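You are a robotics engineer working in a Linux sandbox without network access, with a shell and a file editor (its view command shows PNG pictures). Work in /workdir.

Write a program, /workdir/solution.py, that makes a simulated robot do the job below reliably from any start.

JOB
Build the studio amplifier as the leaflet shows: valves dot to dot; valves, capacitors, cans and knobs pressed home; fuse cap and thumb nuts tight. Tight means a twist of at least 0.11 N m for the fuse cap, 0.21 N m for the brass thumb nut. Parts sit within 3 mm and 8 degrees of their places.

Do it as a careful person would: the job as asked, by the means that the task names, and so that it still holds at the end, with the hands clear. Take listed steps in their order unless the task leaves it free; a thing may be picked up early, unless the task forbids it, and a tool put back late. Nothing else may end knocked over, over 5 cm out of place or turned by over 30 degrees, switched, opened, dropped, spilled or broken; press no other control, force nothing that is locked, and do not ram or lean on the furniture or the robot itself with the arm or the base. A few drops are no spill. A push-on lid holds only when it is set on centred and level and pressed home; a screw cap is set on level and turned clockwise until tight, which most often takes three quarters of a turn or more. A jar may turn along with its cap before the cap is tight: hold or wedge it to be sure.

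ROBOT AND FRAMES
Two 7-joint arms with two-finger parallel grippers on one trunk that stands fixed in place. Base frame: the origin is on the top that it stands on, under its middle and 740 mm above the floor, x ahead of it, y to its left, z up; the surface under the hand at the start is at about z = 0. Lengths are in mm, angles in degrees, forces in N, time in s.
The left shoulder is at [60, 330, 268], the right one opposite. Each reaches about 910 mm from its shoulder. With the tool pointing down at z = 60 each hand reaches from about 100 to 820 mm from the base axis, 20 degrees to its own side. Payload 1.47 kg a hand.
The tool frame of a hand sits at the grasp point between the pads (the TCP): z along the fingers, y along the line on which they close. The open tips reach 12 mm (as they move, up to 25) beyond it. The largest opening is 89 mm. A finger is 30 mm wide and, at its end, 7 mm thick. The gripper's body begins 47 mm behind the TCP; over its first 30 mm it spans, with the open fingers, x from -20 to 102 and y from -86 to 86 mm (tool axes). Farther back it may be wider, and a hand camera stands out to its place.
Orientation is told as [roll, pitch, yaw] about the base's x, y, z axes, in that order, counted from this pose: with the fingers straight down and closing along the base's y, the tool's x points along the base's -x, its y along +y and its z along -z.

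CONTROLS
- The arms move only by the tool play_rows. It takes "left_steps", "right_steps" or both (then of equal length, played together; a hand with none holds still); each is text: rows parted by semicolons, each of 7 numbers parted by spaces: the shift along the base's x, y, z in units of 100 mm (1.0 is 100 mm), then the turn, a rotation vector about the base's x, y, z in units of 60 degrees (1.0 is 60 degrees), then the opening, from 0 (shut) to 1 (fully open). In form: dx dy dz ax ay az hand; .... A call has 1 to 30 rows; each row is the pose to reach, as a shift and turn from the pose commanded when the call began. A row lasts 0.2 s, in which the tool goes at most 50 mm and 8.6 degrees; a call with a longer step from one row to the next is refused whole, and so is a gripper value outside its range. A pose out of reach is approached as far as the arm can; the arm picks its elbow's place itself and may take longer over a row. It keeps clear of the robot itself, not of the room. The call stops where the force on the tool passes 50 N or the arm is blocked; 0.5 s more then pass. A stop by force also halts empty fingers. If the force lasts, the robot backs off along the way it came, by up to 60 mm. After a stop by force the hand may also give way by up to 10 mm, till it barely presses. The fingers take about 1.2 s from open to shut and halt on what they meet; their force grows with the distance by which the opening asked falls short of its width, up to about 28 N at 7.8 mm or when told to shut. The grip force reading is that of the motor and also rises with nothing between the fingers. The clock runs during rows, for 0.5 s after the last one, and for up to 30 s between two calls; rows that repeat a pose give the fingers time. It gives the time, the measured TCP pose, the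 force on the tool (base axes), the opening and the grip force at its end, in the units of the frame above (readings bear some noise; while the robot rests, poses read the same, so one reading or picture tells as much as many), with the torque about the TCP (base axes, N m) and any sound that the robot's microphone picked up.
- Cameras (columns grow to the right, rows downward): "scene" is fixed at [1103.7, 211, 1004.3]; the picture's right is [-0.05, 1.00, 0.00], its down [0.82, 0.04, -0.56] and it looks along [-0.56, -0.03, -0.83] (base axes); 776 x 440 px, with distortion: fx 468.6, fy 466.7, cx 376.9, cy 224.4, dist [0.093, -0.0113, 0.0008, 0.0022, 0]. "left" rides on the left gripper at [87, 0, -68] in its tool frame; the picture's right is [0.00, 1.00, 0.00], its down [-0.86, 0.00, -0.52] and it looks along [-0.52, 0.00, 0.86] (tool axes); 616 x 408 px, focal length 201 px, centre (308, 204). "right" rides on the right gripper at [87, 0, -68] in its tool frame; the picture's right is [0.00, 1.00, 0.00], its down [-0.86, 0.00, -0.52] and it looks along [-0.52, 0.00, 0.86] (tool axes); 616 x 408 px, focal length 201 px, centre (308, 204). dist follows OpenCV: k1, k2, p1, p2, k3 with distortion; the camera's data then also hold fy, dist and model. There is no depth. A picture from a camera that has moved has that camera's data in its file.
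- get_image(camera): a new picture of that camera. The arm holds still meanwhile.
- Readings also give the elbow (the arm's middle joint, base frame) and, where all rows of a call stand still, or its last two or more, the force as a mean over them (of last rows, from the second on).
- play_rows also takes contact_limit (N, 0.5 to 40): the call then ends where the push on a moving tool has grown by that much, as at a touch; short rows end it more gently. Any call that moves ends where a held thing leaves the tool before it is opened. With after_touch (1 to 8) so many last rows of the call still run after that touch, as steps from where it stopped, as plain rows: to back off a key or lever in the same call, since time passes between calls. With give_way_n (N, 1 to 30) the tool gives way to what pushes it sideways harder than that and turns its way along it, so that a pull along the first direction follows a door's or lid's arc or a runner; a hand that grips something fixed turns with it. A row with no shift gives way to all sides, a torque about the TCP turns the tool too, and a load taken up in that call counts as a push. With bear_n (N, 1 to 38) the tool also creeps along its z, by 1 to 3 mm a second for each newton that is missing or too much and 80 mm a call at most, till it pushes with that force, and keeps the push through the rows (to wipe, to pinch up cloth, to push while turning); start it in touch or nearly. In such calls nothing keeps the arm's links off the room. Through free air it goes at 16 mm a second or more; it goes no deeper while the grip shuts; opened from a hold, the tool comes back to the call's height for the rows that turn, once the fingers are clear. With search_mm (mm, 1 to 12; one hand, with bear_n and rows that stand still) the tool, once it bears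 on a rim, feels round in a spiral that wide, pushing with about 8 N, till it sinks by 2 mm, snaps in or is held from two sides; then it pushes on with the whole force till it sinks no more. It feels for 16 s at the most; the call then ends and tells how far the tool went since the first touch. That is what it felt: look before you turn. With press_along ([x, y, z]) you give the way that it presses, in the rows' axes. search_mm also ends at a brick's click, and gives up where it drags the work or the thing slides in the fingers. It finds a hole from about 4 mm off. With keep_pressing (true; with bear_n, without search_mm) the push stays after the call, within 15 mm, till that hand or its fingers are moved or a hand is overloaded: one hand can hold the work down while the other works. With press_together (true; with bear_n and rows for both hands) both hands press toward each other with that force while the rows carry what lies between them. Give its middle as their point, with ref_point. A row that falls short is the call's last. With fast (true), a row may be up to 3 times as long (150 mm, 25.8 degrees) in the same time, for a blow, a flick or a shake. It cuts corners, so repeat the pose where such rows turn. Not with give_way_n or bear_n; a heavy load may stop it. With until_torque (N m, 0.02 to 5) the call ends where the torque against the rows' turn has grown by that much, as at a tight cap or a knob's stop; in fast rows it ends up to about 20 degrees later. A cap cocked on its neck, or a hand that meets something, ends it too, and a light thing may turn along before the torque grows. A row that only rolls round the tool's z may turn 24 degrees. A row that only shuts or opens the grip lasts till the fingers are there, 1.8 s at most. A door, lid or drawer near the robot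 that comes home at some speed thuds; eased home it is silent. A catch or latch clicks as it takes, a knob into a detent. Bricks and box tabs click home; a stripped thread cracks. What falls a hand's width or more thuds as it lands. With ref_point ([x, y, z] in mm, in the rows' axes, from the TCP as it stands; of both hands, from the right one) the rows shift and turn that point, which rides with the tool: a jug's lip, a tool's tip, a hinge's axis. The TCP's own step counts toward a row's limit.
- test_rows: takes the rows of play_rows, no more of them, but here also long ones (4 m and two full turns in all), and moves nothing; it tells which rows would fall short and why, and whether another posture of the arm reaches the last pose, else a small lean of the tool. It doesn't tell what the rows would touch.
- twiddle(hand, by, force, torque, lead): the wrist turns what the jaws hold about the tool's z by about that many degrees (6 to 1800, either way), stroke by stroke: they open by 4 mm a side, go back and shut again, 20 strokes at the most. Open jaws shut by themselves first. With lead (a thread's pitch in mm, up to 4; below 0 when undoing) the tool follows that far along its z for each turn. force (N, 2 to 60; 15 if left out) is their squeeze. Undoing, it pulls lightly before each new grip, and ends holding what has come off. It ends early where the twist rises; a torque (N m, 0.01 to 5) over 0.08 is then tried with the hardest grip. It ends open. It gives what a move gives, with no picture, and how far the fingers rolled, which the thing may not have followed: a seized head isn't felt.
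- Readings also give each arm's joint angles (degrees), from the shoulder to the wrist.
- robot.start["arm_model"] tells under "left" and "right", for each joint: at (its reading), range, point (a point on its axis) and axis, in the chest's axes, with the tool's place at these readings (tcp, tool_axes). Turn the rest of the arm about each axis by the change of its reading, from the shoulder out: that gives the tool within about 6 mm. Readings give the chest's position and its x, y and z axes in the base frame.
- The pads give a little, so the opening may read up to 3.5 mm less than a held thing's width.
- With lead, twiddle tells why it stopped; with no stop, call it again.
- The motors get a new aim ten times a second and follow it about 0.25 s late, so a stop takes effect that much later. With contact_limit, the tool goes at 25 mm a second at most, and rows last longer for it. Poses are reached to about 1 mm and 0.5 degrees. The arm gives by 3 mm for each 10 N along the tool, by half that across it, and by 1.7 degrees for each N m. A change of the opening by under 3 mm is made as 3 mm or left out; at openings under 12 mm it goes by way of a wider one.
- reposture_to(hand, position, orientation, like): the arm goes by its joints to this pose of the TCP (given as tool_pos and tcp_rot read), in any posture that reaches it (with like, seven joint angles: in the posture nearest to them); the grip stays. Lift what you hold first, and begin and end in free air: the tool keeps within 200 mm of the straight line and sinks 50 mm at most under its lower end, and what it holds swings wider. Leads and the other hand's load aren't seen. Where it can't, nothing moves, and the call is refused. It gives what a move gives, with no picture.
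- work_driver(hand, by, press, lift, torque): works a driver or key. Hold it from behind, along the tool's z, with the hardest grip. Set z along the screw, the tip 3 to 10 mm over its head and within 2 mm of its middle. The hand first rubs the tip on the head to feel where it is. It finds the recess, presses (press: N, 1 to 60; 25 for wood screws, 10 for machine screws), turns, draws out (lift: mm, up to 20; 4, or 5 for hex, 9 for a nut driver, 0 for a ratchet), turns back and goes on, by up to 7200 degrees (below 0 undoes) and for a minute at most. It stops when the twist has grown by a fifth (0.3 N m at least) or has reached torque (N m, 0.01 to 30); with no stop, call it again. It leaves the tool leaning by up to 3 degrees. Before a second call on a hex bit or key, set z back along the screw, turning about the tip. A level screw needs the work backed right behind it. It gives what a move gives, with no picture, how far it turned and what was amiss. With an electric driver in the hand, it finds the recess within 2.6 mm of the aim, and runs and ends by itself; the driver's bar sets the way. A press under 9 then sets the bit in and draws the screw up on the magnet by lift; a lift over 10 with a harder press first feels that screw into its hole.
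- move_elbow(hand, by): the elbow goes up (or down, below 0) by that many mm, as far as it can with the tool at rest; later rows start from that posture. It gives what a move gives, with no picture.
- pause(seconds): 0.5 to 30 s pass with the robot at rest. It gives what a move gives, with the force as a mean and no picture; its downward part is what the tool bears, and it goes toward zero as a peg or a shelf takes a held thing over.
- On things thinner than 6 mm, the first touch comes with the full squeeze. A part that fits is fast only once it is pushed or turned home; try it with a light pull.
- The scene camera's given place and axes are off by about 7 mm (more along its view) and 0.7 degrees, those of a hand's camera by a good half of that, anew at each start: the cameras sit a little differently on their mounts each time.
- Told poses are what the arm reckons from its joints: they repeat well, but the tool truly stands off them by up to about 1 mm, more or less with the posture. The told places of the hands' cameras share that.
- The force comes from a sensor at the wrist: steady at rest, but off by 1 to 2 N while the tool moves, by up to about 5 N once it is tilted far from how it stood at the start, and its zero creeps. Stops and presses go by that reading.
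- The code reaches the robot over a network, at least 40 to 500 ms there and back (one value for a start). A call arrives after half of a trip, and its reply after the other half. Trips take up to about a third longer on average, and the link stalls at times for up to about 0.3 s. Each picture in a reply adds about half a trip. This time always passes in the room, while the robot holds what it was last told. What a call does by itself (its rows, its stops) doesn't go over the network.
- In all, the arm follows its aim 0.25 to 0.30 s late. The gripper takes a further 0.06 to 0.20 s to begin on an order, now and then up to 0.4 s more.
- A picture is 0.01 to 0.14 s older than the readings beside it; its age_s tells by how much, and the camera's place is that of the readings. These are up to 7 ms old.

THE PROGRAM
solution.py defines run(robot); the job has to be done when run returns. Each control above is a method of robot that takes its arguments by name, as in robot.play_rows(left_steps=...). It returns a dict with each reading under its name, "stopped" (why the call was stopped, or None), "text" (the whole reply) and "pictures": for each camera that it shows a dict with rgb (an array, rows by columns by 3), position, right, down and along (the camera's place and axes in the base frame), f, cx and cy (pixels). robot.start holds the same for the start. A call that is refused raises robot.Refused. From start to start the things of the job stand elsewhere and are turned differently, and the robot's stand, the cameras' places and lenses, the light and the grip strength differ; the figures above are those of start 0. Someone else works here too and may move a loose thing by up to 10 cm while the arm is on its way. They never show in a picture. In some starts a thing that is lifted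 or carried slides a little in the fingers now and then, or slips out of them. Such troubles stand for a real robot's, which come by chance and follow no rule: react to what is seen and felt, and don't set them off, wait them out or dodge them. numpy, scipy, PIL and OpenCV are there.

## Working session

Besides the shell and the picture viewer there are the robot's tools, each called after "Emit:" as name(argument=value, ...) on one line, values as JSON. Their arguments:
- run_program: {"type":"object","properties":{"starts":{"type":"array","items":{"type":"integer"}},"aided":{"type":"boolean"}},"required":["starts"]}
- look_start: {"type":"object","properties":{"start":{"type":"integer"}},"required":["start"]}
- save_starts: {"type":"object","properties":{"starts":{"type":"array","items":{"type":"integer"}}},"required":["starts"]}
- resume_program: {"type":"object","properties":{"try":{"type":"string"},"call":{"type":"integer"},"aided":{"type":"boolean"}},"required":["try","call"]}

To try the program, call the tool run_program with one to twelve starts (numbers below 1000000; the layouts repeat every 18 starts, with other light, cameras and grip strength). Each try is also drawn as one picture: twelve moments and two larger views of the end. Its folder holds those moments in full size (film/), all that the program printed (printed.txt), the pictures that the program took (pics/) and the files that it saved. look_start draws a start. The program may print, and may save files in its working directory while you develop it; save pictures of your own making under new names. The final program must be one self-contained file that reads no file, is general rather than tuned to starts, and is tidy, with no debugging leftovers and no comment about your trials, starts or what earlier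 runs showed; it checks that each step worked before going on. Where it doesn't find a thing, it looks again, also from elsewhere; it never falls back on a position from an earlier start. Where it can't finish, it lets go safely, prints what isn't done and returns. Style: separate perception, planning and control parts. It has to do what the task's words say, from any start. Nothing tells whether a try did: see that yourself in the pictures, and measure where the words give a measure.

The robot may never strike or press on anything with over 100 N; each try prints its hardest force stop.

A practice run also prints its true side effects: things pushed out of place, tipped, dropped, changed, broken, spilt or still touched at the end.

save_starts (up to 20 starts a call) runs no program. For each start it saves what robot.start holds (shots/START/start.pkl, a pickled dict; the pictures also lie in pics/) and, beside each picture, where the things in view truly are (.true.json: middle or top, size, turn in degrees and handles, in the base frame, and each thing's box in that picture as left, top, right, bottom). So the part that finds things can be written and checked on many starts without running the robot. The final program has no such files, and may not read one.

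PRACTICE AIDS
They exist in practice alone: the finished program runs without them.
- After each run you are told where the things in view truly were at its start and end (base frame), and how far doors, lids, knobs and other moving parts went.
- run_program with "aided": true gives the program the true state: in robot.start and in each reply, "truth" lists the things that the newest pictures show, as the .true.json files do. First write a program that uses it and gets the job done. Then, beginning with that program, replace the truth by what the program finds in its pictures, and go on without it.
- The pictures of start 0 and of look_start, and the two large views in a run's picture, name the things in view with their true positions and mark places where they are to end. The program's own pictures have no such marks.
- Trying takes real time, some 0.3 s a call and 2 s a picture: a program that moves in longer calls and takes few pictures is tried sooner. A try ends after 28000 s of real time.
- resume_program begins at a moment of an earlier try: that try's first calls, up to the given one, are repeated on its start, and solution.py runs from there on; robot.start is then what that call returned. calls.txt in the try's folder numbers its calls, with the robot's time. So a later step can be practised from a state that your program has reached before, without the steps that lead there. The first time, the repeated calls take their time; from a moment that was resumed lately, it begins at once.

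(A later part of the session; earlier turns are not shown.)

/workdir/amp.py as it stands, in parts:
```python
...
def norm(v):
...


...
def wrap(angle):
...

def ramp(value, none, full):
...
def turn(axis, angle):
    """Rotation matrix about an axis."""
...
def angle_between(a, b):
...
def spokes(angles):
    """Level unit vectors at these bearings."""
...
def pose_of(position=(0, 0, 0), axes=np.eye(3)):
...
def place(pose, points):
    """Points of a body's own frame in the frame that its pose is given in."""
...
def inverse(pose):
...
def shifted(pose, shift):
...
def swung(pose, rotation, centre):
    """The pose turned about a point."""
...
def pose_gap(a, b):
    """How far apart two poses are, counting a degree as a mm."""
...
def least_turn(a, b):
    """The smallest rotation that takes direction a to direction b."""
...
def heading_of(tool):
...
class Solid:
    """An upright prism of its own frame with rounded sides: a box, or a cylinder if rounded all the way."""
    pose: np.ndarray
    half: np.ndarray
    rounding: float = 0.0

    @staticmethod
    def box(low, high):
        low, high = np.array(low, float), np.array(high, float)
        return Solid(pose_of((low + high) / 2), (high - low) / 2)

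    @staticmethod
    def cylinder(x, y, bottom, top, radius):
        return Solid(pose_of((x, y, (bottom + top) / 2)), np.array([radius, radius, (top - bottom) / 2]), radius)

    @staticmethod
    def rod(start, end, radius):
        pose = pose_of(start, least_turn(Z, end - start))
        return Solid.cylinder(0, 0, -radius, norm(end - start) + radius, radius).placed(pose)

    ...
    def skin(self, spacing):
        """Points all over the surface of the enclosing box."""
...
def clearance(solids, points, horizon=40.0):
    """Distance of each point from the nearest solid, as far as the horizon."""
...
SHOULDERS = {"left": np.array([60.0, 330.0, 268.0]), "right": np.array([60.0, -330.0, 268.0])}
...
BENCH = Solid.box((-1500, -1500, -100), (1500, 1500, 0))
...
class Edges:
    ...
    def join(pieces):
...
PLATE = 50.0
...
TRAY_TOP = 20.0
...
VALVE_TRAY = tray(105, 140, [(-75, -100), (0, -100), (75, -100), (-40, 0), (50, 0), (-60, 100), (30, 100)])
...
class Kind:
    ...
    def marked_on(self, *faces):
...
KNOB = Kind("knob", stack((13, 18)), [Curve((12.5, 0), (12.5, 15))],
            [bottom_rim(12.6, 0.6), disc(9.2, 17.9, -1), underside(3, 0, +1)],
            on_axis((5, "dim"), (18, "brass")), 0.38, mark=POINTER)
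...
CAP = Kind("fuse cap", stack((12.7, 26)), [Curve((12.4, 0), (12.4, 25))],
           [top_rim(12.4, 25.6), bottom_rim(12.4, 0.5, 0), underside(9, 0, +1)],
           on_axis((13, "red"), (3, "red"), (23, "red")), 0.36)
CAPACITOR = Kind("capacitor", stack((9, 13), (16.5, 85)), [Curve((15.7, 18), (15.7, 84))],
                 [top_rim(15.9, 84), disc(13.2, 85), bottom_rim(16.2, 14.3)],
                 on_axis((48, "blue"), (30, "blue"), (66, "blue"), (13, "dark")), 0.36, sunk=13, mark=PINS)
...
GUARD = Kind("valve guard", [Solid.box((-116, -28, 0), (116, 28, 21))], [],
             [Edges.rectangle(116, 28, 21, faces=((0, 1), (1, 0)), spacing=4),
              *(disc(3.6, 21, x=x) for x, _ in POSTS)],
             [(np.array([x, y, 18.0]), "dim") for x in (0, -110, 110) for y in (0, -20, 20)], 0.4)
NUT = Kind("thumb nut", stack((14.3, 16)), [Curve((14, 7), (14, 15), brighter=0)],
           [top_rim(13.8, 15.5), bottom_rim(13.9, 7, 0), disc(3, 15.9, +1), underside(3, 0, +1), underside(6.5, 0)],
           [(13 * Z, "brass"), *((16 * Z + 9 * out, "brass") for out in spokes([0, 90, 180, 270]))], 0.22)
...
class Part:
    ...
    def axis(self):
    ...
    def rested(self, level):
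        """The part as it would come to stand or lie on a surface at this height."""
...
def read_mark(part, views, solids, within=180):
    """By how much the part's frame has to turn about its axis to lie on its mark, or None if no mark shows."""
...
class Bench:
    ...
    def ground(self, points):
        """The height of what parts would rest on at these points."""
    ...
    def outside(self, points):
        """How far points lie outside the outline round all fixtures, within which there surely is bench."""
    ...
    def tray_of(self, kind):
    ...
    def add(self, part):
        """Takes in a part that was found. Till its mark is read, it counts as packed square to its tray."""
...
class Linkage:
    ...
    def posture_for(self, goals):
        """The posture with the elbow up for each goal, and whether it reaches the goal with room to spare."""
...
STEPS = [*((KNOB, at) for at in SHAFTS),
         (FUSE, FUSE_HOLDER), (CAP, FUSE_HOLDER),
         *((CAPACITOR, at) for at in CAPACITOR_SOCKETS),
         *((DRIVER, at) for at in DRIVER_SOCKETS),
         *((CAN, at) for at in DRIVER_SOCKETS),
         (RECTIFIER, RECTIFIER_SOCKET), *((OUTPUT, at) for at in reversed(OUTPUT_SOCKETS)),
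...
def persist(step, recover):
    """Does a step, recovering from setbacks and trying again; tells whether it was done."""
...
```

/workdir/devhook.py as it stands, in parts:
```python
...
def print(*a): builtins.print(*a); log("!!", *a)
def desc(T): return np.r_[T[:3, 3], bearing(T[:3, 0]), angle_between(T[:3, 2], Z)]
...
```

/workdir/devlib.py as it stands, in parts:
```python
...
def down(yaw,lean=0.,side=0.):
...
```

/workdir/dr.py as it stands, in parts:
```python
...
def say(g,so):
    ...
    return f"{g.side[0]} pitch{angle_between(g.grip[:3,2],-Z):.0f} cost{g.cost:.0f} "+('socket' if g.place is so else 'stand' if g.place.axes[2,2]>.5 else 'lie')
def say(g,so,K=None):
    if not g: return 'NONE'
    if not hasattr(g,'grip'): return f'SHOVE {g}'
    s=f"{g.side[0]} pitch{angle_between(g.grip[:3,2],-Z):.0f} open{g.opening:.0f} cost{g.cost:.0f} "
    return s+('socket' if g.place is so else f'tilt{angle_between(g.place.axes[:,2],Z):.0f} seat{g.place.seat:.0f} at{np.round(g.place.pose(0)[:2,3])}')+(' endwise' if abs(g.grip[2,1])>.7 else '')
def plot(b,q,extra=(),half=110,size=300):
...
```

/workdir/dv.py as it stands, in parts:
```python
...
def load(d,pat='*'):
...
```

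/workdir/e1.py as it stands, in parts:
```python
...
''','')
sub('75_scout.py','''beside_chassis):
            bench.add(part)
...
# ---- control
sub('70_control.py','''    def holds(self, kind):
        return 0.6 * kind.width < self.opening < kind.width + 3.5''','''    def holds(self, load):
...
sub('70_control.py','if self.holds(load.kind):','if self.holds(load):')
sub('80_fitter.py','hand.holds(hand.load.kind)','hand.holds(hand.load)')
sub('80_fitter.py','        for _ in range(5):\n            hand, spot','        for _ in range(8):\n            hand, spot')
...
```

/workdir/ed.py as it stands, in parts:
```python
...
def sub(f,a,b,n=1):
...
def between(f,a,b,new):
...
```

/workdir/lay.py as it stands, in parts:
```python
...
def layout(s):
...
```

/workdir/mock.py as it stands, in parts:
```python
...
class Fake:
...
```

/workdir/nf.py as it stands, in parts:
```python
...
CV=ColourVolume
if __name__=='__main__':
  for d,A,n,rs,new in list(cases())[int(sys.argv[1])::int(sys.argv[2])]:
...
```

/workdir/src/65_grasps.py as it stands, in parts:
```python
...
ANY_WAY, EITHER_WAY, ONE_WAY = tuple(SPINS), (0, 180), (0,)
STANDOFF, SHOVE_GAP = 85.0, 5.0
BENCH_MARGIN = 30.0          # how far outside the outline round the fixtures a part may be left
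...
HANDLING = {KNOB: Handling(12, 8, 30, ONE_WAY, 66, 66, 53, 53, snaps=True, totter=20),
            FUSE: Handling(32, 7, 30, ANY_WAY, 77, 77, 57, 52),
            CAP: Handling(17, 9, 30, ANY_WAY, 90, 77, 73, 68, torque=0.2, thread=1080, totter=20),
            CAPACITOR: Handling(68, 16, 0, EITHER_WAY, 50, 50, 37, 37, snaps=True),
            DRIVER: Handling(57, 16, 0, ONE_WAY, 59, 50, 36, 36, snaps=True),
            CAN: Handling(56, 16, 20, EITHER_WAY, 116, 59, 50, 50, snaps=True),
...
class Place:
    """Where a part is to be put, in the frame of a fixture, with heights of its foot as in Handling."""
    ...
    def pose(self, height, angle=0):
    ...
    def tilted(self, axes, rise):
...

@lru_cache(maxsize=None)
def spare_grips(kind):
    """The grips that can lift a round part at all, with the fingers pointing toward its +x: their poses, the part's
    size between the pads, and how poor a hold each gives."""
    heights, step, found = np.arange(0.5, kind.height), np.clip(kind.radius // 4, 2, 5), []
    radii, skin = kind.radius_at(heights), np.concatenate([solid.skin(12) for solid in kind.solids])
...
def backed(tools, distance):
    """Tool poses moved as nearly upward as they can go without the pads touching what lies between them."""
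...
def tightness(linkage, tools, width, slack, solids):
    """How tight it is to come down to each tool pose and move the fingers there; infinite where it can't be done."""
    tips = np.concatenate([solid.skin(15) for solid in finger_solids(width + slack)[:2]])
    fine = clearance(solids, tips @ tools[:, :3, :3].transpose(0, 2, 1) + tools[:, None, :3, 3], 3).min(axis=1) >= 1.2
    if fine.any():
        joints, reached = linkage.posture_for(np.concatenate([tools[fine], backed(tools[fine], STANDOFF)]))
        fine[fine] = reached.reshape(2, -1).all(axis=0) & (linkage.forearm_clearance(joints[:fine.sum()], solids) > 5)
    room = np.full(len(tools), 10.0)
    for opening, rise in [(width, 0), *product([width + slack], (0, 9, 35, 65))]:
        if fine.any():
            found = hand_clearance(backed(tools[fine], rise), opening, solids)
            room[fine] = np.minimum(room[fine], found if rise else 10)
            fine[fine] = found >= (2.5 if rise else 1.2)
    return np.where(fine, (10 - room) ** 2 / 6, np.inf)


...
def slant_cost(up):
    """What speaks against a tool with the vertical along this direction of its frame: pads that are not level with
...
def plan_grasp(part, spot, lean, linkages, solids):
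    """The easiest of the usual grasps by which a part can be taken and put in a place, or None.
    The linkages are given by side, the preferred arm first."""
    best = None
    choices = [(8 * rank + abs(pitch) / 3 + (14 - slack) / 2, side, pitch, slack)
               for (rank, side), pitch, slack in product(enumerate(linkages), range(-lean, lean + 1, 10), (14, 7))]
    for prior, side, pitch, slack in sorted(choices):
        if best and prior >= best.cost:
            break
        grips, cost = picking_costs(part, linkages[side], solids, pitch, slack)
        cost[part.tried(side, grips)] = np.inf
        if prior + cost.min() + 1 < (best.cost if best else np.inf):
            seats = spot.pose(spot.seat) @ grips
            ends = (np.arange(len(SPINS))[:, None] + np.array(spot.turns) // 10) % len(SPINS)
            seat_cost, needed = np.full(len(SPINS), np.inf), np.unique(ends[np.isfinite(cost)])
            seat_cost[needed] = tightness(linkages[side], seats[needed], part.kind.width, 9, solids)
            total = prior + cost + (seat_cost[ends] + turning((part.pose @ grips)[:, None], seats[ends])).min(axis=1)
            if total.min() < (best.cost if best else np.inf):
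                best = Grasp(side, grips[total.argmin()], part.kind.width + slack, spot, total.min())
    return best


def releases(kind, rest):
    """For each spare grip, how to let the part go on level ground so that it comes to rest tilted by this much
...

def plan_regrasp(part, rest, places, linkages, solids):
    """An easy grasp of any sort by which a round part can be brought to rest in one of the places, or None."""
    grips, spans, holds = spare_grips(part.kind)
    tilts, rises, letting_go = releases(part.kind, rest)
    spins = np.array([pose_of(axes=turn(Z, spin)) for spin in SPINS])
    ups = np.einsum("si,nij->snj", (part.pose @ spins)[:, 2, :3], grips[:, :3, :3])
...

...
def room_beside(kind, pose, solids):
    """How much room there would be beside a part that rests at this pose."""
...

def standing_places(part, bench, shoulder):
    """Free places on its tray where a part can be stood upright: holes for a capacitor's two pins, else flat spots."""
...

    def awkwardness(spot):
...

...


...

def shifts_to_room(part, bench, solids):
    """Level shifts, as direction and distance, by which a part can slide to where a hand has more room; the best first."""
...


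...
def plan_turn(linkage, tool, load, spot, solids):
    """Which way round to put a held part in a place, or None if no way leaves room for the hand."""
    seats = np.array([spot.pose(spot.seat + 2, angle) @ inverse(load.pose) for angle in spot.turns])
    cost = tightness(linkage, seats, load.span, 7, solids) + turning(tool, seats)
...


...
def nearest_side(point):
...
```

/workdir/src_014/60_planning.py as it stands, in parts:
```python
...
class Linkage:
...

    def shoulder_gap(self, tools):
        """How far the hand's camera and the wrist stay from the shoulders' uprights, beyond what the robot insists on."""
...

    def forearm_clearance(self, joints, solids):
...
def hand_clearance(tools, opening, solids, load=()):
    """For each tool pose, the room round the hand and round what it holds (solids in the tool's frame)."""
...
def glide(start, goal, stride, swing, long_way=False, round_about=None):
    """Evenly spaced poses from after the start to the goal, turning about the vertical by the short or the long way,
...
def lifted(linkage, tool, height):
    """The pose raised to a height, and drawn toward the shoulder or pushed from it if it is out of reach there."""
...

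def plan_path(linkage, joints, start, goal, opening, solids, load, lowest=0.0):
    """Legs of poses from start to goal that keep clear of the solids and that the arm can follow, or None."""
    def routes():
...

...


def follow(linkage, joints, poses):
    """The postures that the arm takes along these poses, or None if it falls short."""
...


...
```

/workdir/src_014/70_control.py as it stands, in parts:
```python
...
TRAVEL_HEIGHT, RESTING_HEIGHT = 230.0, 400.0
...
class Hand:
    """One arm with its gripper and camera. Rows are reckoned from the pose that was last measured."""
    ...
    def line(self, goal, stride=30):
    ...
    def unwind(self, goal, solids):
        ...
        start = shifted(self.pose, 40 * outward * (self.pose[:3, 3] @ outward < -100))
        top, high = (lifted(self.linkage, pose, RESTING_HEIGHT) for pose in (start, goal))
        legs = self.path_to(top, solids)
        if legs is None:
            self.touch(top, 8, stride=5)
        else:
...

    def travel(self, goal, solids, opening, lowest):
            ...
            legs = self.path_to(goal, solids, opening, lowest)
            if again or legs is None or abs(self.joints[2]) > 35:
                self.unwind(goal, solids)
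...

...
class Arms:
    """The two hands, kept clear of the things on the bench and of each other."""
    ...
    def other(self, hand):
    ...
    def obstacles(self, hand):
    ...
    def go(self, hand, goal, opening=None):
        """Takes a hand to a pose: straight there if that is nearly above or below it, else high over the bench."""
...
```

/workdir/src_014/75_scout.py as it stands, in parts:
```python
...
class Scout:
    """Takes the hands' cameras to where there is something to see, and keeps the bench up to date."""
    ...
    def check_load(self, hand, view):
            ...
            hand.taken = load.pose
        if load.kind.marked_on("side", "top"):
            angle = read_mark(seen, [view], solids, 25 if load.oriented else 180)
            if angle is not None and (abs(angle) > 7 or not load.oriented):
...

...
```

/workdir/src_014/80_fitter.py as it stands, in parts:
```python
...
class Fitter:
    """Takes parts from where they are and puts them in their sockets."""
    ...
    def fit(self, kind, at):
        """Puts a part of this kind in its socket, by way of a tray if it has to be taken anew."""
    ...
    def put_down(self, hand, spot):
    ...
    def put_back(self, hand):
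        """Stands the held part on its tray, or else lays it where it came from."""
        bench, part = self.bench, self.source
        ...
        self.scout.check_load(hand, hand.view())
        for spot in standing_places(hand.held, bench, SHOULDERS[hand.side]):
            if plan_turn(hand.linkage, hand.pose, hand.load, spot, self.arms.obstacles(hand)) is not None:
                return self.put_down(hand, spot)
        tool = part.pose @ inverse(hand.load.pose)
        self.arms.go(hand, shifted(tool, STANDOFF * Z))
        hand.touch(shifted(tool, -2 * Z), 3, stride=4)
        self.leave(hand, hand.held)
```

```bash
cd /workdir && python3 - <<'E'
from ed import *
between('65_grasps.py','def standing_places','def shifts_to_room','''def standing_places(part, bench):
    """Free places where a part can be stood upright, first those on its own tray: holes for a capacitor's two pins,
    else flat spots."""
    kind, home, solids, chosen = part.kind, bench.tray_of(part.kind), bench.solids(without=part), []
    for tray in sorted(bench.trays.values(), key=lambda tray: tray is not home):
        flats = [at for at in product([0] if kind is GUARD else range(-72, 73, 36), range(-108, 109, 36))
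                 if all(norm(np.subtract(at, hole)) > 24 for hole in tray.holes)]
        spots, seat = (tray.holes, TRAY_TOP - kind.sunk) if kind is CAPACITOR else (flats, TRAY_TOP)
        places = [Place(tray, at, EITHER_WAY if kind is GUARD else ANY_WAY, TRAY_TOP, TRAY_TOP, seat) for at in spots]
        feet = np.reshape([spot.pose(0)[:3, 3] for spot in places], (-1, 3))
        crowding = np.array([max(0, 60 - room_beside(kind, spot.pose(TRAY_TOP), solids)) for spot in places])
        costs = 4 * crowding + abs(norm((feet - SHOULDERS[nearest_side(tray.pose[:3, 3])])[:, :2]) - 450)
        chosen += [places[i] for i in np.argsort(costs) if crowding[i] < 46][:7 if tray is home else 3]
    return chosen


@lru_cache(maxsize=None)
def standing_grip(kind):
    """The best grip for standing up a part that lies in the open along +x, with the tilt and rise at which it is let go."""
    grips, spans, holds = spare_grips(kind)
    tilts, rises, letting_go = releases(kind, 0)
    tools = pose_of(kind.radius * Z, turn(Y, 90)) @ grips
    costs = holds + letting_go + slant_cost(tools[:, 2, :3])
    best = next(i for i in np.argsort(costs) if hand_clearance(tools[[i]], spans[i], [BENCH])[0] > 2)
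    return grips[best], tilts[best], rises[best]


def lying_places(part, bench, linkages, stands):
    """Clear places on or between the fixtures where a part can be laid down so that one of the arms can stand it up."""
    kind, tray, solids = part.kind, bench.trays[VALVE_TRAY], bench.obstacles(without=part)
    feet, yaws = np.hsplit(np.array(list(product(range(-90, 800, 20), range(-240, 240, 20), [0], range(0, 360, 45)))), [3])
    axes = place(tray.pose, feet[:, None] + np.linspace(0, kind.height, 5)[:, None] * spokes(yaws))
    edges = (axes[:, :, None] + 22 * spokes(np.arange(0, 360, 45))).reshape(len(feet), -1, 3)
    levels = bench.ground(edges)
    usable = (np.ptp(levels, axis=1) == 0) & (levels[:, 0] < PLATE) & (bench.outside(axes).max(axis=1) < BENCH_MARGIN)
    usable[usable] = clearance(solids, edges[usable] + (levels[usable, :, None] + kind.radius + 5) * Z).min(axis=1) > kind.radius
    spots = [Place(tray, tuple(feet[i, :2]), tuple(yaws[i]), *[levels[i, 0]] * 3)
             for i in sorted(np.flatnonzero(usable), key=lambda i: norm(axes[i, 2] - part.middle) + 3 * max(0, bench.outside(axes[i, 2])))]
    grip, tilt, rise = standing_grip(kind)
    tools = np.array([spot.tilted(turn(Y, 90), 0).pose(spot.seat + kind.radius, *spot.turns) @ grip for spot in spots])
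    costs = np.full(len(spots), np.inf)
    for linkage in linkages.values():
        if spots and stands and easiest_place(linkage, grip, kind.width, stands, tilt, rise, solids)[0] < np.inf:
            costs = np.minimum(costs, tightness(linkage, tools, kind.width, 14, solids))
    chosen = []
    for spot, cost in zip(spots, costs):
        if cost < 14 and all(spot.turns != other.turns or norm(np.subtract(spot.at, other.at)) > 50 for other in chosen):
            chosen.append(spot)
    return chosen[:40]


def plan_move(part, socket, bench, linkages):
    """The grasp that takes a part to its socket, or else to a place from which that is easier; None if there is none."""
    solids = bench.obstacles(without=part)
    grasp = part.upright and plan_grasp(part, socket, HANDLING[part.kind].lean, linkages, solids)
    if grasp:
        return grasp
    stands = standing_places(part, bench)
    if part.kind is GUARD:
        return next(filter(None, (plan_grasp(part, spot, 30, linkages, solids) for spot in stands)), None)
    elsewhere = [spot for spot in stands if norm((spot.pose(0)[:3, 3] - part.middle)[:2]) > 20]
    return (plan_regrasp(part, 0, elsewhere if part.upright else stands, linkages, solids)
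            or plan_regrasp(part, 90, lying_places(part, bench, linkages, stands), linkages, solids)
            or part.axis[2] < -0.7 and plan_regrasp(part, 180, elsewhere, linkages, solids) or None)


''')
between('65_grasps.py','''    @lru_cache(maxsize=None)
    def best_place''','''    best = None
    for chunk''','''    @lru_cache(maxsize=None)
    def best_place(side, index):
        return easiest_place(linkages[side], grips[index], spans[index], places, tilts[index], rises[index], solids)

''')
sub('65_grasps.py','''def plan_regrasp(''','''def easiest_place(linkage, grip, span, places, tilt, rise, solids):
    """How hard it is to let go of a part in the best of these places, tilted and raised as given, and that place."""
    spots = [spot.tilted(turn(Y, tilt), rise) for spot in places]
    ways = [(rank, spot.pose(spot.seat, angle) @ grip) for rank, spot in enumerate(spots) for angle in spot.turns[::3]]
    ranks, seats = (np.array(column) for column in zip(*ways))
    cost = tightness(linkage, seats, span, 9, solids) + np.minimum(ranks, 12) / 4
    return cost.min(), spots[ranks[cost.argmin()]]


def plan_regrasp(''')
sub('65_grasps.py','''spot.pose(spot.seat + 2, angle) @ inverse(load.pose)''','''spot.pose(spot.seat + (5 if spot.flat else 2), angle) @ inverse(load.pose)''')
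sub('80_fitter.py','''standing_places(hand.held, bench, SHOULDERS[hand.side])''','''standing_places(hand.held, bench)''')
sub('80_fitter.py','''"""Stands the held part on its tray,''','''"""Stands the held part on a tray,''')
sub('75_scout.py','''        if load.kind.marked_on("side", "top"):
            angle = read_mark(seen''','''        if load.kind.marked_on("side", "top") and seen.upright:
            angle = read_mark(seen''')
between('60_planning.py','def plan_path','def follow','''def plumb(tool):
    """The pose with the fingers straight down."""
    return pose_of(tool[:3, 3], least_turn(tool[:3, 2], -Z) @ tool[:3, :3])


def routes(linkage, start, goal, lowest):
    """The corners of ways from start to goal, the simplest first: straight, over the top, and over the top with the
    fingers down."""
    if lowest <= min(start[2, 3], goal[2, 3]):
        yield [goal]
    heights = max(start[2, 3], goal[2, 3], lowest) + np.array([0, 50, 110, 190])
    for height in heights:
        yield [lifted(linkage, start, height), lifted(linkage, goal, height), goal]
    if max(pose_gap(pose, plumb(pose)) for pose in (start, goal)) > 5:
        for height, rise in product(heights, (0, 70)):
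            tops = [lifted(linkage, plumb(pose), height) for pose in (start, goal)]
            yield [shifted(start, rise * Z), *tops, shifted(goal, rise * Z), goal]


def plan_path(linkage, joints, start, goal, opening, solids, load, lowest=0.0):
    """Legs of poses from start to goal that keep clear of the solids and that the arm can follow, or None."""
    needed = min(14, hand_clearance([start, goal], opening, solids, load).min() - 1.5)
    for corners in routes(linkage, start, goal, lowest):
        pairs = [(here, there) for here, there in zip([start] + corners, corners) if not np.allclose(here, there)]
        if not pairs:
            return []
        yaws = [abs(wrap(heading_of(there) - heading_of(here))) for here, there in pairs]
        for long_way in (False, True)[:1 + (max(yaws) > 1)]:
            legs = [glide(here, there, 22, 9, long_way and yaw == max(yaws), linkage.points[0])
                    for (here, there), yaw in zip(pairs, yaws)]
            poses = [pose for leg in legs for pose in leg]
            postures = follow(linkage, joints, poses)
            gaps = linkage.shoulder_gap(np.array([start, *poses]))
            if postures is not None and gaps.min() > min(-8, gaps[0] - 2):
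                if (linkage.forearm_clearance(postures, solids).min() > 0
                        and hand_clearance(poses, opening, solids, load).min() >= needed):
                    return legs
                break
    return None


''')
sub('70_control.py','''lifted(self.linkage, pose, RESTING_HEIGHT) for pose in (start, goal))''','''lifted(self.linkage, plumb(pose), RESTING_HEIGHT) for pose in (start, goal))''')
sub('70_control.py','''            self.touch(top, 8, stride=5)''','''            self.touch(lifted(self.linkage, start, RESTING_HEIGHT), 8, stride=5)''')
E
./mk.sh; cat > mock3.py <<'E'
"random drops in the kinematic stand-in"
import sys;ARGS=sys.argv[1:];sys.argv=sys.argv[:1]
from mock import *
from dr import say,plot
def case(n):
    rng=np.random.default_rng(n);b,L,st=layout(n%18);i=[0,1,2,3,4,5,6,7,8,9,10,11,12,13,15,16][rng.integers(16)];K,at=STEPS[i]
    for k in b.missing: b.loose.append(Part(k,b.tray_of(k).pose@pose_of((-60,100,6))))
    for k,a in STEPS[:i]:
        b.loose.remove(max([p for p in b.loose if p.kind is k],key=lambda p:p.upright));b.fitted.append(Part(k,pose_of((*a,HANDLING[k].home))))
    src=max([p for p in b.loose if p.kind is K],key=lambda p:p.upright);b.loose.remove(src);S=b.solids()
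    while True:
        m=src.middle+rng.uniform(0,1)*(place(b.chassis.pose,(*at,0))-src.middle)+rng.normal(0,55,3)
        tilt=rng.choice([90,180],p=[.65,.35]) if K in(KNOB,CAP,NUT) else 90
        A=turn(Z,rng.uniform(0,360))@turn(Y,tilt);q=Part(K,pose_of(m-A@(K.height/2*Z),A)).rested(float(b.ground(m[None])[0]))
        sk=np.concatenate([s.skin(8) for s in q.solids])
        if b.outside(q.middle)<70 and clearance(S,sk).min()>-1: return b,L,st,q,at,rng
def chain(n):
    b,L,st,q,at,rng=case(n);K=q.kind;R=Fake(st,L);arms=Arms(R,b);sc=Scout(arms,b);F=Fitter(arms,sc,b);out=[];t0=time.time()
    for p in b.loose:
        if p.kind is K: p.kind=replace(K)
    b.add(q);im=plot(b,q,half=150,size=200);m0=q.middle;t=angle_between(q.axis,Z)
    def view(h,p=None): R.pics+=1;R.t+=.4;return type("V",(),dict(blind=[]))()
    Hand.view=view;amp.fit_part=lambda p,*a,**k:replace(p,score=1);amp.read_mark=lambda *a:0
    sc.confirm=lambda *a:True;sc.check_load=lambda *a:True;sc.line_up=lambda h,*a,**k:h.view() is not None
    sc.take_stock=lambda *a:None;sc.read_key=lambda h:None;sc.stands=lambda *a:True
    def examine(p): p.examined=True;p.score=1;return True
    sc.examine=examine
    pick=F.pick
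    def mypick(h,p,g):
        R.width=replace(p,pose=inverse(g.grip)).span;pick(h,p,g)
        h.load.pose=shifted(swung(h.load.pose,turn(Y,rng.normal(0,1.5)),15*Z),rng.normal(0,.8,3)*(1,.3,1))
    F.pick=mypick
    ch=F.choose
    def choose(k,s):
        r=ch(k,s);out.append(say(r[1],s) if hasattr(r[1],'grip') else 'SHOVE');return r
    F.choose=choose
    def touch(h,goal,f,stride=3): h.line(goal,stride);return bool(h.load) and f==3 and stride==3
    Hand.touch=touch
    def push(h,*a): h.snapped=True
    Hand.push=push;sc.read_pointer=lambda *a:0;F.screw_down=lambda *a:None
    amp.print=lambda s:out.append(s[9:])
    ok=persist(lambda:F.fit(K,at),F.recover)
    if not ok: cv2.imwrite(f'/tmp/m3_{n}.png',im[...,::-1])
    import re
    print(n,K.name[-6:].strip().replace(' ','_'),'ok' if ok else 'FAIL',f'tilt{t:.0f} {m0.round()} t{R.t:.0f} cpu{time.time()-t0:.0f} repo{R.repo}',' | '.join(re.sub(r' seat.*| open\d+','',o).replace('pitch','p').replace('cost','c') for o in dict.fromkeys(out)),flush=True)
if __name__=='__main__':
    ids=list(range(*map(int,ARGS[2].split('-')))) if '-' in ARGS[2] else list(map(int,ARGS[2:]))
    for n in ids[int(ARGS[0])::int(ARGS[1])]: chain(n)
E
sed -i 's/def say(g,so,K=None)/def say(g,so,K=None)/' dr.py; time ./two.sh mock3.py 0-40 | cut -c1-200
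```

```text
24 acitor ok tilt90 [191.  -4.  37.] t87 cpu8 repo1 r p80 c4 tilt90 | r p60 c8 tilt0 | r p0 c0 socket
36 acitor ok tilt90 [229. -17.  37.] t73 cpu1 repo3 r p60 c13 tilt0 | r p0 c0 socket
9 acitor ok tilt90 [379. 122.  67.] t112 cpu11 repo1 r p100 c4 tilt90 | r p60 c9 tilt0 | r p10 c1 tilt0 | r p0 c1 socket
38 fuse ok tilt90 [785. 246.   5.] t96 cpu12 repo1 l p90 c23 tilt90 | l p30 c24 tilt0 | l p0 c0 socket
14 knob ok tilt90 [590. 108.  13.] t72 cpu2 repo2 l p40 c13 tilt20 | l p0 c2 socket
30 knob ok tilt180 [584. 174.  59.] t92 cpu5 repo1 l p140 c10 tilt100 | l p80 c13 tilt20 | l p0 c1 socket
34 knob ok tilt180 [469.  45.  59.] t108 cpu6 repo3 r p150 c18 tilt110 | r p40 c22 tilt20 | l p0 c2 socket
11 knob ok tilt180 [698. 183.  29.] t102 cpu7 repo1 l p150 c10 tilt110 | l p40 c13 tilt20 | l p0 c3 socket
23 knob ok tilt180 [515.   7.   9.] t173 cpu12 repo2 l p150 c11 tilt110 | l p30 c13 tilt20 | there is no clear way for the hand. | l p70 c14 tilt20 | l p0 c1 socket
27 knob ok tilt180 [673. 112.   9.] t105 cpu6 repo1 l p150 c10 tilt110 | l p30 c13 tilt20 | l p0 c1 socket
35 knob ok tilt90 [674. 234.  33.] t78 cpu2 repo1 l p80 c23 tilt20 | l p0 c0 socket
37 knob ok tilt90 [538. 229.  63.] t64 cpu1 repo1 l p50 c23 tilt20 | l p0 c2 socket
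12 ld_can ok tilt90 [373.  95.  72.] t69 cpu3 repo1 l p40 c16 tilt0 | l p0 c1 socket
28 ld_can ok tilt90 [368. 109.  72.] t88 cpu12 repo0 l p80 c12 tilt90 | l p50 c7 tilt0 | l p0 c0 socket
5 ld_can ok tilt90 [579. 285.  42.] t68 cpu3 repo1 l p60 c14 tilt0 | l p0 c0 socket
19 ld_can ok tilt90 [423. -33.  72.] t69 cpu2 repo1 l p40 c11 tilt0 | l p0 c0 socket
18 mb_nut ok tilt90 [558. 162.  64.] t87 cpu11 repo1 l p90 c9 tilt90 | l p40 c13 tilt10 | l p0 c0 socket
20 mb_nut ok tilt90 [633. 271.  34.] t67 cpu1 repo1 l p60 c14 tilt10 | l p0 c0 socket
32 mb_nut ok tilt180 [550. 278.   8.] t116 cpu22 repo1 l p170 c15 tilt180 | l p120 c26 tilt100 | l p40 c13 tilt10 | l p0 c0 socket
7 mb_nut FAIL tilt180 [353.  47.  58.] t0 cpu238 repo0 no thumb nut can be got at.
13 mb_nut ok tilt180 [547. 228.  58.] t104 cpu13 repo2 l p160 c25 tilt100 | l p40 c13 tilt10 | l p0 c0 socket
15 mb_nut ok tilt180 [497. 304.   8.] t142 cpu45 repo2 SHOVE | l p180 c16 tilt180 | l p120 c27 tilt100 | l p40 c13 tilt10 | l p0 c0 socket
29 mb_nut ok tilt90 [539. 223.  64.] t91 cpu15 repo1 l p90 c13 tilt90 | l p40 c13 tilt10 | l p0 c0 socket
33 mb_nut FAIL tilt90 [573. 237.  14.] t0 cpu83 repo0 no thumb nut can be got at.
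39 mb_nut ok tilt180 [570. 301.  28.] t90 cpu16 repo1 l p120 c27 tilt100 | l p40 c14 tilt10 | l p0 c0 socket
21 se_cap ok tilt180 [750. 391.  33.] t93 cpu6 repo0 l p140 c10 tilt100 | l p60 c8 tilt10 | l p0 c0 socket
0 valve ok tilt90 [196. -19.  43.] t64 cpu4 repo2 r p50 c7 tilt0 | r p0 c3 socket
2 valve ok tilt90 [ 163. -155.   43.] t91 cpu5 repo1 r p100 c1 tilt90 | r p50 c7 tilt0 | r p0 c3 socket
4 valve ok tilt90 [234. 109. 140.] t62 cpu6 repo2 r p70 c14 tilt0 | there is no room to put the rectifier valve in as it is held. | r p0 c6 socket
6 valve ok tilt90 [ 200. -156.   35.] t102 cpu12 repo2 r p90 c5 tilt90 | r p60 c8 tilt0 | r p0 c1 socket
8 valve ok tilt90 [278.  74. 140.] t64 cpu1 repo2 r p60 c8 tilt0 | r p0 c6 socket
10 valve ok tilt90 [231. -17.  43.] t99 cpu16 repo2 r p100 c1 tilt90 | r p50 c7 tilt0 | r p0 c6 socket
16 valve ok tilt90 [370.  11.  15.] t94 cpu9 repo3 r p110 c8 tilt90 | r p60 c8 tilt0 | r p0 c1 socket
22 valve ok tilt90 [201. -75.  43.] t63 cpu1 repo2 r p50 c7 tilt0 | r p0 c6 socket
26 valve ok tilt90 [272. 131. 144.] t63 cpu1 repo2 r p50 c7 tilt0 | r p0 c3 socket
1 valve ok tilt90 [ 397. -109.   15.] t62 cpu8 repo2 r p70 c24 tilt0 | r p0 c2 socket
3 valve ok tilt90 [221.  -6.  43.] t69 cpu7 repo2 r p70 c32 tilt0 | r p0 c6 socket
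17 valve ok tilt90 [168. -57.  38.] t56 cpu9 repo0 r p70 c40 tilt0 | r p0 c6 socket
25 valve ok tilt90 [ 305. -261.   15.] t60 cpu2 repo1 r p60 c18 tilt0 | r p0 c0 socket
31 valve FAIL tilt90 [ 289. -202.   35.] t77 cpu14 repo8 r p90 c0 tilt90 | r p60 c8 tilt0 | there is no clear way for the hand.
real	8m23.993s
user	10m37.252s
sys	0m2.753s
```

```bash
cd /workdir && cat > t.py <<'E'
import sys;N=int(sys.argv[1]);sys.argv=sys.argv[:1]
import mock3;from mock3 import *
tr=Hand.travel;n=[0]
def travel(h,goal,solids,opening,lowest):
    s0=h.pose,h.joints
    try: tr(h,goal,solids,opening,lowest)
    except Setback:
        n[0]+=1
        if n[0]>1: raise
        print('start',desc(s0[0]),heading_of(s0[0]),s0[1],'\nnow',desc(h.pose),h.joints,'\ngoal',desc(goal),heading_of(goal),h.linkage.posture_for([goal]),'load',bool(h.load),'lowest',lowest)
        w=max(h.opening,opening or 0);print('clr',hand_clearance([h.pose,goal],w,solids,h.cargo))
        for c in routes(h.linkage,h.pose,goal,lowest):
            pairs=[(a,b) for a,b in zip([h.pose]+c,c) if not np.allclose(a,b)];poses=[p for a,b in pairs for p in glide(a,b,22,9,False,h.linkage.points[0])]
            k=next((k for k in range(1,len(poses)+1) if follow(h.linkage,h.joints,poses[:k]) is None),None);P=follow(h.linkage,h.joints,poses[:(k or 999)-1])
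            print(len(c),k,len(poses),P[-1].round(),h.linkage.shoulder_gap(np.array(poses)).min().round(),h.linkage.forearm_clearance(P,solids).min().round(),hand_clearance(poses,w,solids,h.cargo).min().round())
        raise
Hand.travel=travel
chain(N)
E
export OMP_NUM_THREADS=1 OPENBLAS_NUM_THREADS=1; python3 t.py 31 > o0.txt & python3 t.py 23 > o1.txt; wait; cat o0.txt o1.txt | cut -c1-200
```

```text
start [ 286.91 -178.4   135.76    2.    150.  ] -177.99983746852365 [  3.43  -7.75  20.84 140.65  13.71  75.44  14.53] 
now [ 300.21 -181.31  400.     77.    180.  ] [ 31.73 -35.46   0.   120.04   0.    95.43 -45.26] 
goal [ 300.21 -181.31  167.13   77.    117.38] -103.0 (array([[ -11.39,  -38.22,    0.  ,  176.3 ,   71.98,   68.97, -134.31]]), array([ True])) load True lowest 230.0
clr [27. 27.]
3 15 18 [ 30. -72. -42. 177.  25.  47. -86.] 37.0 25.0 27.0
3 20 23 [ 29. -71. -40. 176.  28.  48. -87.] 37.0 25.0 27.0
3 25 28 [ 26. -69. -38. 176.  32.  50. -90.] 37.0 25.0 27.0
3 34 36 [ 23. -64. -36. 177.  38.  50. -99.] 37.0 25.0 27.0
5 10 11 [ 32. -66. -38. 177.  19.  43. -81.] 37.0 25.0 27.0
5 16 20 [ 32. -71. -35. 173.  21.  49. -77.] 37.0 25.0 27.0
5 14 16 [ 31. -67. -32. 174.  19.  48. -76.] 37.0 25.0 27.0
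5 15 19 [ 31. -71. -36. 174.  22.  49. -79.] 37.0 25.0 27.0
5 19 21 [ 31. -67. -33. 175.  21.  47. -79.] 37.0 25.0 27.0
5 19 23 [ 30. -71. -37. 174.  24.  49. -81.] 37.0 25.0 27.0
5 27 29 [ 29. -67. -34. 176.  24.  47. -83.] 37.0 25.0 27.0
5 28 31 [ 28. -69. -43. 177.  28.  47. -91.] 37.0 25.0 27.0
31 valve FAIL tilt90 [ 289. -202.   35.] t77 cpu20 repo8 r p90 c0 tilt90 | r p60 c8 tilt0 | there is no clear way for the hand.
start [509.28  25.95  92.98  32.14 118.02] -136.406698277644 [ 67.47  74.19 -23.44  52.82 142.21 -77.12 -66.8 ] 
now [545.95  33.83 289.9    2.48 117.91] [  55.85   61.53   -8.75   36.    126.03  -91.   -104.05] 
goal [671.47 243.5  135.91  43.   170.8 ] -137.0 (array([[ 5.59, 38.84,  0.  , 76.29,  7.27, 71.13, 45.86]]), array([ True])) load True lowest 230.0
clr [27. 27.]Traceback (most recent call last):
  File "/workdir/t.py", line 6, in travel
    try: tr(h,goal,solids,opening,lowest)
         ~~^^^^^^^^^^^^^^^^^^^^^^^^^^^^^^
  File "/workdir/amp.py", line 1994, in travel
    raise Setback("there is no clear way for the hand")
amp.Setback: there is no clear way for the hand

During handling of the above exception, another exception occurred:

Traceback (most recent call last):
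  File "/workdir/t.py", line 18, in <module>
    chain(N)
    ~~~~~^^^
  File "/workdir/mock3.py", line 42, in chain
    ok=persist(lambda:F.fit(K,at),F.recover)
  File "/workdir/amp.py", line 2576, in persist
    step()
    ~~~~^^
  File "/workdir/mock3.py", line 42, in <lambda>
    ok=persist(lambda:F.fit(K,at),F.recover)
                      ~~~~~^^^^^^
  File "/workdir/amp.py", line 2263, in fit
    self.put_down(hand, spot)
    ~~~~~~~~~~~~~^^^^^^^^^^^^
  File "/workdir/amp.py", line 2408, in put_down
    angle = self.set_in(hand, spot)
  File "/workdir/amp.py", line 2395, in set_in
    angle = self.bring(hand, spot)
  File "/workdir/amp.py", line 2366, in bring
    self.arms.go(hand, tools[max(np.flatnonzero(hand.linkage.posture_for(tools)[1]), default=0)])
    ~~~~~~~~~~~~^^^^^^^^^^^^^^^^^^^^^^^^^^^^^^^^^^^^^^^^^^^^^^^^^^^^^^^^^^^^^^^^^^^^^^^^^^^^^^^^^
  File "/workdir/amp.py", line 2030, in go
    hand.travel(goal, self.obstacles(hand), opening, RESTING_HEIGHT if hand.resting else 0 if hop else TRAVEL_HEIGHT)
    ~~~~~~~~~~~^^^^^^^^^^^^^^^^^^^^^^^^^^^^^^^^^^^^^^^^^^^^^^^^^^^^^^^^^^^^^^^^^^^^^^^^^^^^^^^^^^^^^^^^^^^^^^^^^^^^^^
  File "/workdir/t.py", line 14, in travel
    k=next((k for k in range(1,len(poses)+1) if follow(h.linkage,h.joints,poses[:k]) is None),None);P=follow(h.linkage,h.joints,poses[:(k or 999)-1])
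                                                                                                      ~~~~~~^^^^^^^^^^^^^^^^^^^^^^^^^^^^^^^^^^^^^^^^^
  File "/workdir/amp.py", line 1330, in follow
    return np.concatenate(postures[1:])
           ~~~~~~~~~~~~~~^^^^^^^^^^^^^^
ValueError: need at least one array to concatenate
```

```bash
cd /workdir && python3 - <<'E'
from ed import *
sub('65_grasps.py','''    fine = clearance(solids, tips @ tools[:, :3, :3].transpose(0, 2, 1) + tools[:, None, :3, 3], 3).min(axis=1) >= 1.2
    if fine.any():
        joints, reached = linkage.posture_for(np.concatenate([tools[fine], backed(tools[fine], STANDOFF)]))
''','''    fine = clearance(solids, tips @ tools[:, :3, :3].transpose(0, 2, 1) + tools[:, None, :3, 3], 3).min(axis=1) >= 1.2
    strain = np.zeros(len(tools))
    if fine.any():
        joints, reached = linkage.posture_for(np.concatenate([tools[fine], backed(tools[fine], STANDOFF)]))
        strain[fine] = linkage.strain(joints).reshape(2, -1).max(axis=0)
''')
sub('65_grasps.py','''(10 - room) ** 2 / 6, np.inf)''','''(10 - room) ** 2 / 6 + 8 * strain, np.inf)''')
sub('60_planning.py','''    def shoulder_gap(''','''    @staticmethod
    def strain(joints):
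        """From 0 to 1, how near the elbow comes to being folded or stretched, or the wrist to being straight."""
        return np.max([ramp(joints[:, 3], 166, 177), ramp(joints[:, 3], 46, 36), ramp(joints[:, 5], 30, 15)], axis=0)

    def shoulder_gap(''')
sub('60_planning.py','''            if postures is not None and gaps.min() > min(-8, gaps[0] - 2):''','''            if postures is not None and gaps.min() > min(-8, gaps[0] - 2) and postures[-1, 5] * np.sign(joints[5]) > 0:''')
sub('70_control.py','''            if again or legs is None or abs(self.joints[2]) > 35:''','''            if again or legs is None or abs(self.joints[2]) > 35 or self.joints[5] < 0:''')
sub('80_fitter.py','''                return self.put_down(hand, spot)
''','''                try:
                    return self.put_down(hand, spot)
                except Setback:
                    if not (hand.load and hand.holds(hand.load)):
                        raise
''')
E
./mk.sh; sed -n 1,125p src/40_views.py
```

```text
# ======================================================================================================================
# Perception: pictures and outlines
# ======================================================================================================================

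COLOURS = ["blue", "red", "brown", "dark", "dim", "brass", "metal", "wood", "detail", "any"]


@dataclass
class Mount:
    """What has been learned about a camera: how it sits off its told place, and how it shows the white plate."""
    error: np.ndarray = field(default_factory=pose_of)
    white: np.ndarray = field(default_factory=lambda: np.ones(3))


def tones_of(rgb):
    """Brightness and two colour differences, scaled so that a step looks alike in light and in shade."""
    r, g, b = np.moveaxis(np.log(cv2.GaussianBlur(rgb.astype(np.float32), (0, 0), 0.6) + 40), -1, 0)
    return np.dstack([(r + g + b) / 3, 0.7 * (r - g), 0.45 * (r + g - 2 * b)])


class View:
    """A picture with the camera that took it and whatever of the hand stands in its way."""

    def __init__(self, picture, mount, blind=()):
        self.rgb, self.focal = picture["rgb"], picture["f"]
        self.centre = np.array([picture["cx"], picture["cy"]]) - 0.5
        if "dist" in picture:
            given = np.array([[self.focal, 0, self.centre[0]], [0, picture["fy"], self.centre[1]], [0, 0, 1]])
            wanted = np.array([[self.focal, 0, self.centre[0]], [0, self.focal, self.centre[1]], [0, 0, 1]])
            self.rgb = cv2.undistort(self.rgb, given, np.array(picture["dist"], float), None, wanted)
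        axes = Rotation.from_matrix(np.array([picture["right"], picture["down"], picture["along"]]).T).as_matrix()
        self.told, self.mount, self.blind = pose_of(picture["position"], axes), mount, list(blind)
        self.changes = np.ones(self.rgb.shape[:2], np.float16)

    @property
    def pose(self):
        return self.told @ self.mount.error

    @property
    def eye(self):
        return self.pose[:3, 3]

    def project(self, points):
        """Pixels of the points; those behind the camera land outside the picture."""
        local = unplace(self.pose, points)
        return np.where(local[..., 2:] > 10, local[..., :2] / np.maximum(local[..., 2:], 10) * self.focal + self.centre, -99)

    def contains(self, pixels, border=2):
        height, width = self.rgb.shape[:2]
        return ((pixels >= border) & (pixels < np.array([width, height]) - 1 - border)).all(axis=-1)

    def sees(self, points, solids=()):
        unhidden = free_range([*self.blind, *solids], self.eye, points) > norm(points - self.eye) - 1.5
        return self.contains(self.project(points)) & unhidden

    def rays(self, coarse):
        """The lines of sight of a coarser picture, in the camera's frame."""
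        height, width = self.rgb.shape[:2]
        pixels = np.stack(np.meshgrid(np.arange(0, width + coarse, coarse), np.arange(0, height + coarse, coarse)), axis=-1)
        return np.dstack([(pixels - self.centre) / self.focal, np.ones(pixels.shape[:2])])

    def depths(self, solids, coarse):
        """The depth at which the solids begin, for a coarser picture."""
        rays = self.rays(coarse)
        depths = free_range([*self.blind, *solids], self.eye, place(self.pose, rays)) / norm(rays)
        return np.minimum(depths, 5000).astype(np.float32)

    def read(self, image, pixels):
        """An image of the picture's size, read between its pixels."""
        flat = np.asarray(pixels, np.float32).reshape(-1, 2)
        rows = np.resize(flat, (len(flat) // 1024 + 1, 1024, 2))
        values = cv2.remap(image, rows, None, cv2.INTER_LINEAR, borderMode=cv2.BORDER_REPLICATE)
        return values.reshape(-1, *image.shape[2:])[:len(flat)].reshape(pixels.shape[:-1] + image.shape[2:])

    def at(self, image, points):
        return self.read(image, self.project(points))

    @cached_property
    def tones(self):
        return tones_of(self.rgb)

    def compare(self, earlier, masked):
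        """Notes how plainly (0 to 1) each pixel differs from all that an earlier view from the same place showed about
        there; where that view showed one of the masked solids, anything counts as a change."""
        rays = self.rays(1)[:-1, :-1] @ self.pose[:3, :3].T
        ground = self.eye + rays * (TRAY_TOP - self.eye[2]) / np.minimum(rays[..., 2:], -0.01)
        new, old = self.tones, earlier.at(tones_of(earlier.rgb), ground)
        excess = [np.maximum(a - cv2.dilate(b, None), cv2.erode(b, None) - a) for a, b in ((new, old), (old, new))]
        mask = np.isfinite(free_range(masked, self.eye, ground[1::2, 1::2])).repeat(2, axis=0).repeat(2, axis=1)
        self.changes[:] = np.maximum(ramp(norm(np.max(excess, axis=0, initial=0)), 0.04, 0.13), mask)

    @cached_property
    def colours(self):
        """For each kind of surface, how much (0 to 255) every pixel looks like it, as far as it counts as changed."""
        r, g, b = np.moveaxis(cv2.GaussianBlur((self.rgb / self.mount.white).astype(np.float32), (0, 0), 0.7) + 0.02, -1, 0)
        light, redness, blueness = np.maximum(r, np.maximum(g, b)), np.log(r / g), np.log(b / g)
        contrast = norm(self.tones - cv2.medianBlur(self.tones, 5)) + norm(self.tones - cv2.blur(self.tones, (9, 9)))
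        maps = {"blue": ramp(blueness - redness, 0.25, 0.5),
                "red": ramp(redness, 0.45, 0.7) * ramp(blueness, -0.45, -0.25),
                "brown": ramp(redness, 0.22, 0.38) * ramp(blueness, -0.15, -0.3) * ramp(light, 0.6, 0.45),
                "dark": ramp(light, 0.45, 0.16) * ramp(abs(redness), 0.55, 0.35),
                "dim": ramp(light, 0.6, 0.38),
                "brass": np.maximum(ramp(blueness, -0.45, -0.65) * ramp(light, 0.28, 0.4), ramp(g, 1.05, 1.15)),
                "metal": ramp(blueness, -0.2, -0.1) * ramp(light, 0.35, 0.5),
                "wood": ramp(redness, 0.06, 0.13) * ramp(abs(blueness + 0.33), 0.25, 0.17) * ramp(light, 0.42, 0.55),
                "detail": ramp(cv2.blur(contrast, (3, 3)), 0.03, 0.1),
                "any": np.ones_like(light)}
        return (255 * np.dstack([maps[name] * self.changes for name in COLOURS])).astype(np.uint8)


class EdgeProbe:
    """Short scans across a body's expected edges in several views, and how they move when the body or camera does."""
    STEP = 0.5

    def __init__(self, edges_for, pose, views, solids, reach):
        self.offsets = np.arange(-reach, reach + 0.01, self.STEP)
        scans = [self.scan(edges_for(unplace(pose, view.eye)), pose, view, solids) for view in views]
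        self.strength, self.body, self.camera = (np.concatenate(column) for column in zip(*scans))
        self.view_index = np.concatenate([np.full(len(scan[0]), i) for i, scan in enumerate(scans)])

    def scan(self, edges, pose, view, solids):
        points = place(pose, edges.points)
        seen = np.flatnonzero(view.sees(points, solids))
        seen = seen[np.unique(view.project(points[seen]) // 2 @ (1, 1000), return_index=True)[1]]
        points, camera = points[seen], view.pose
```

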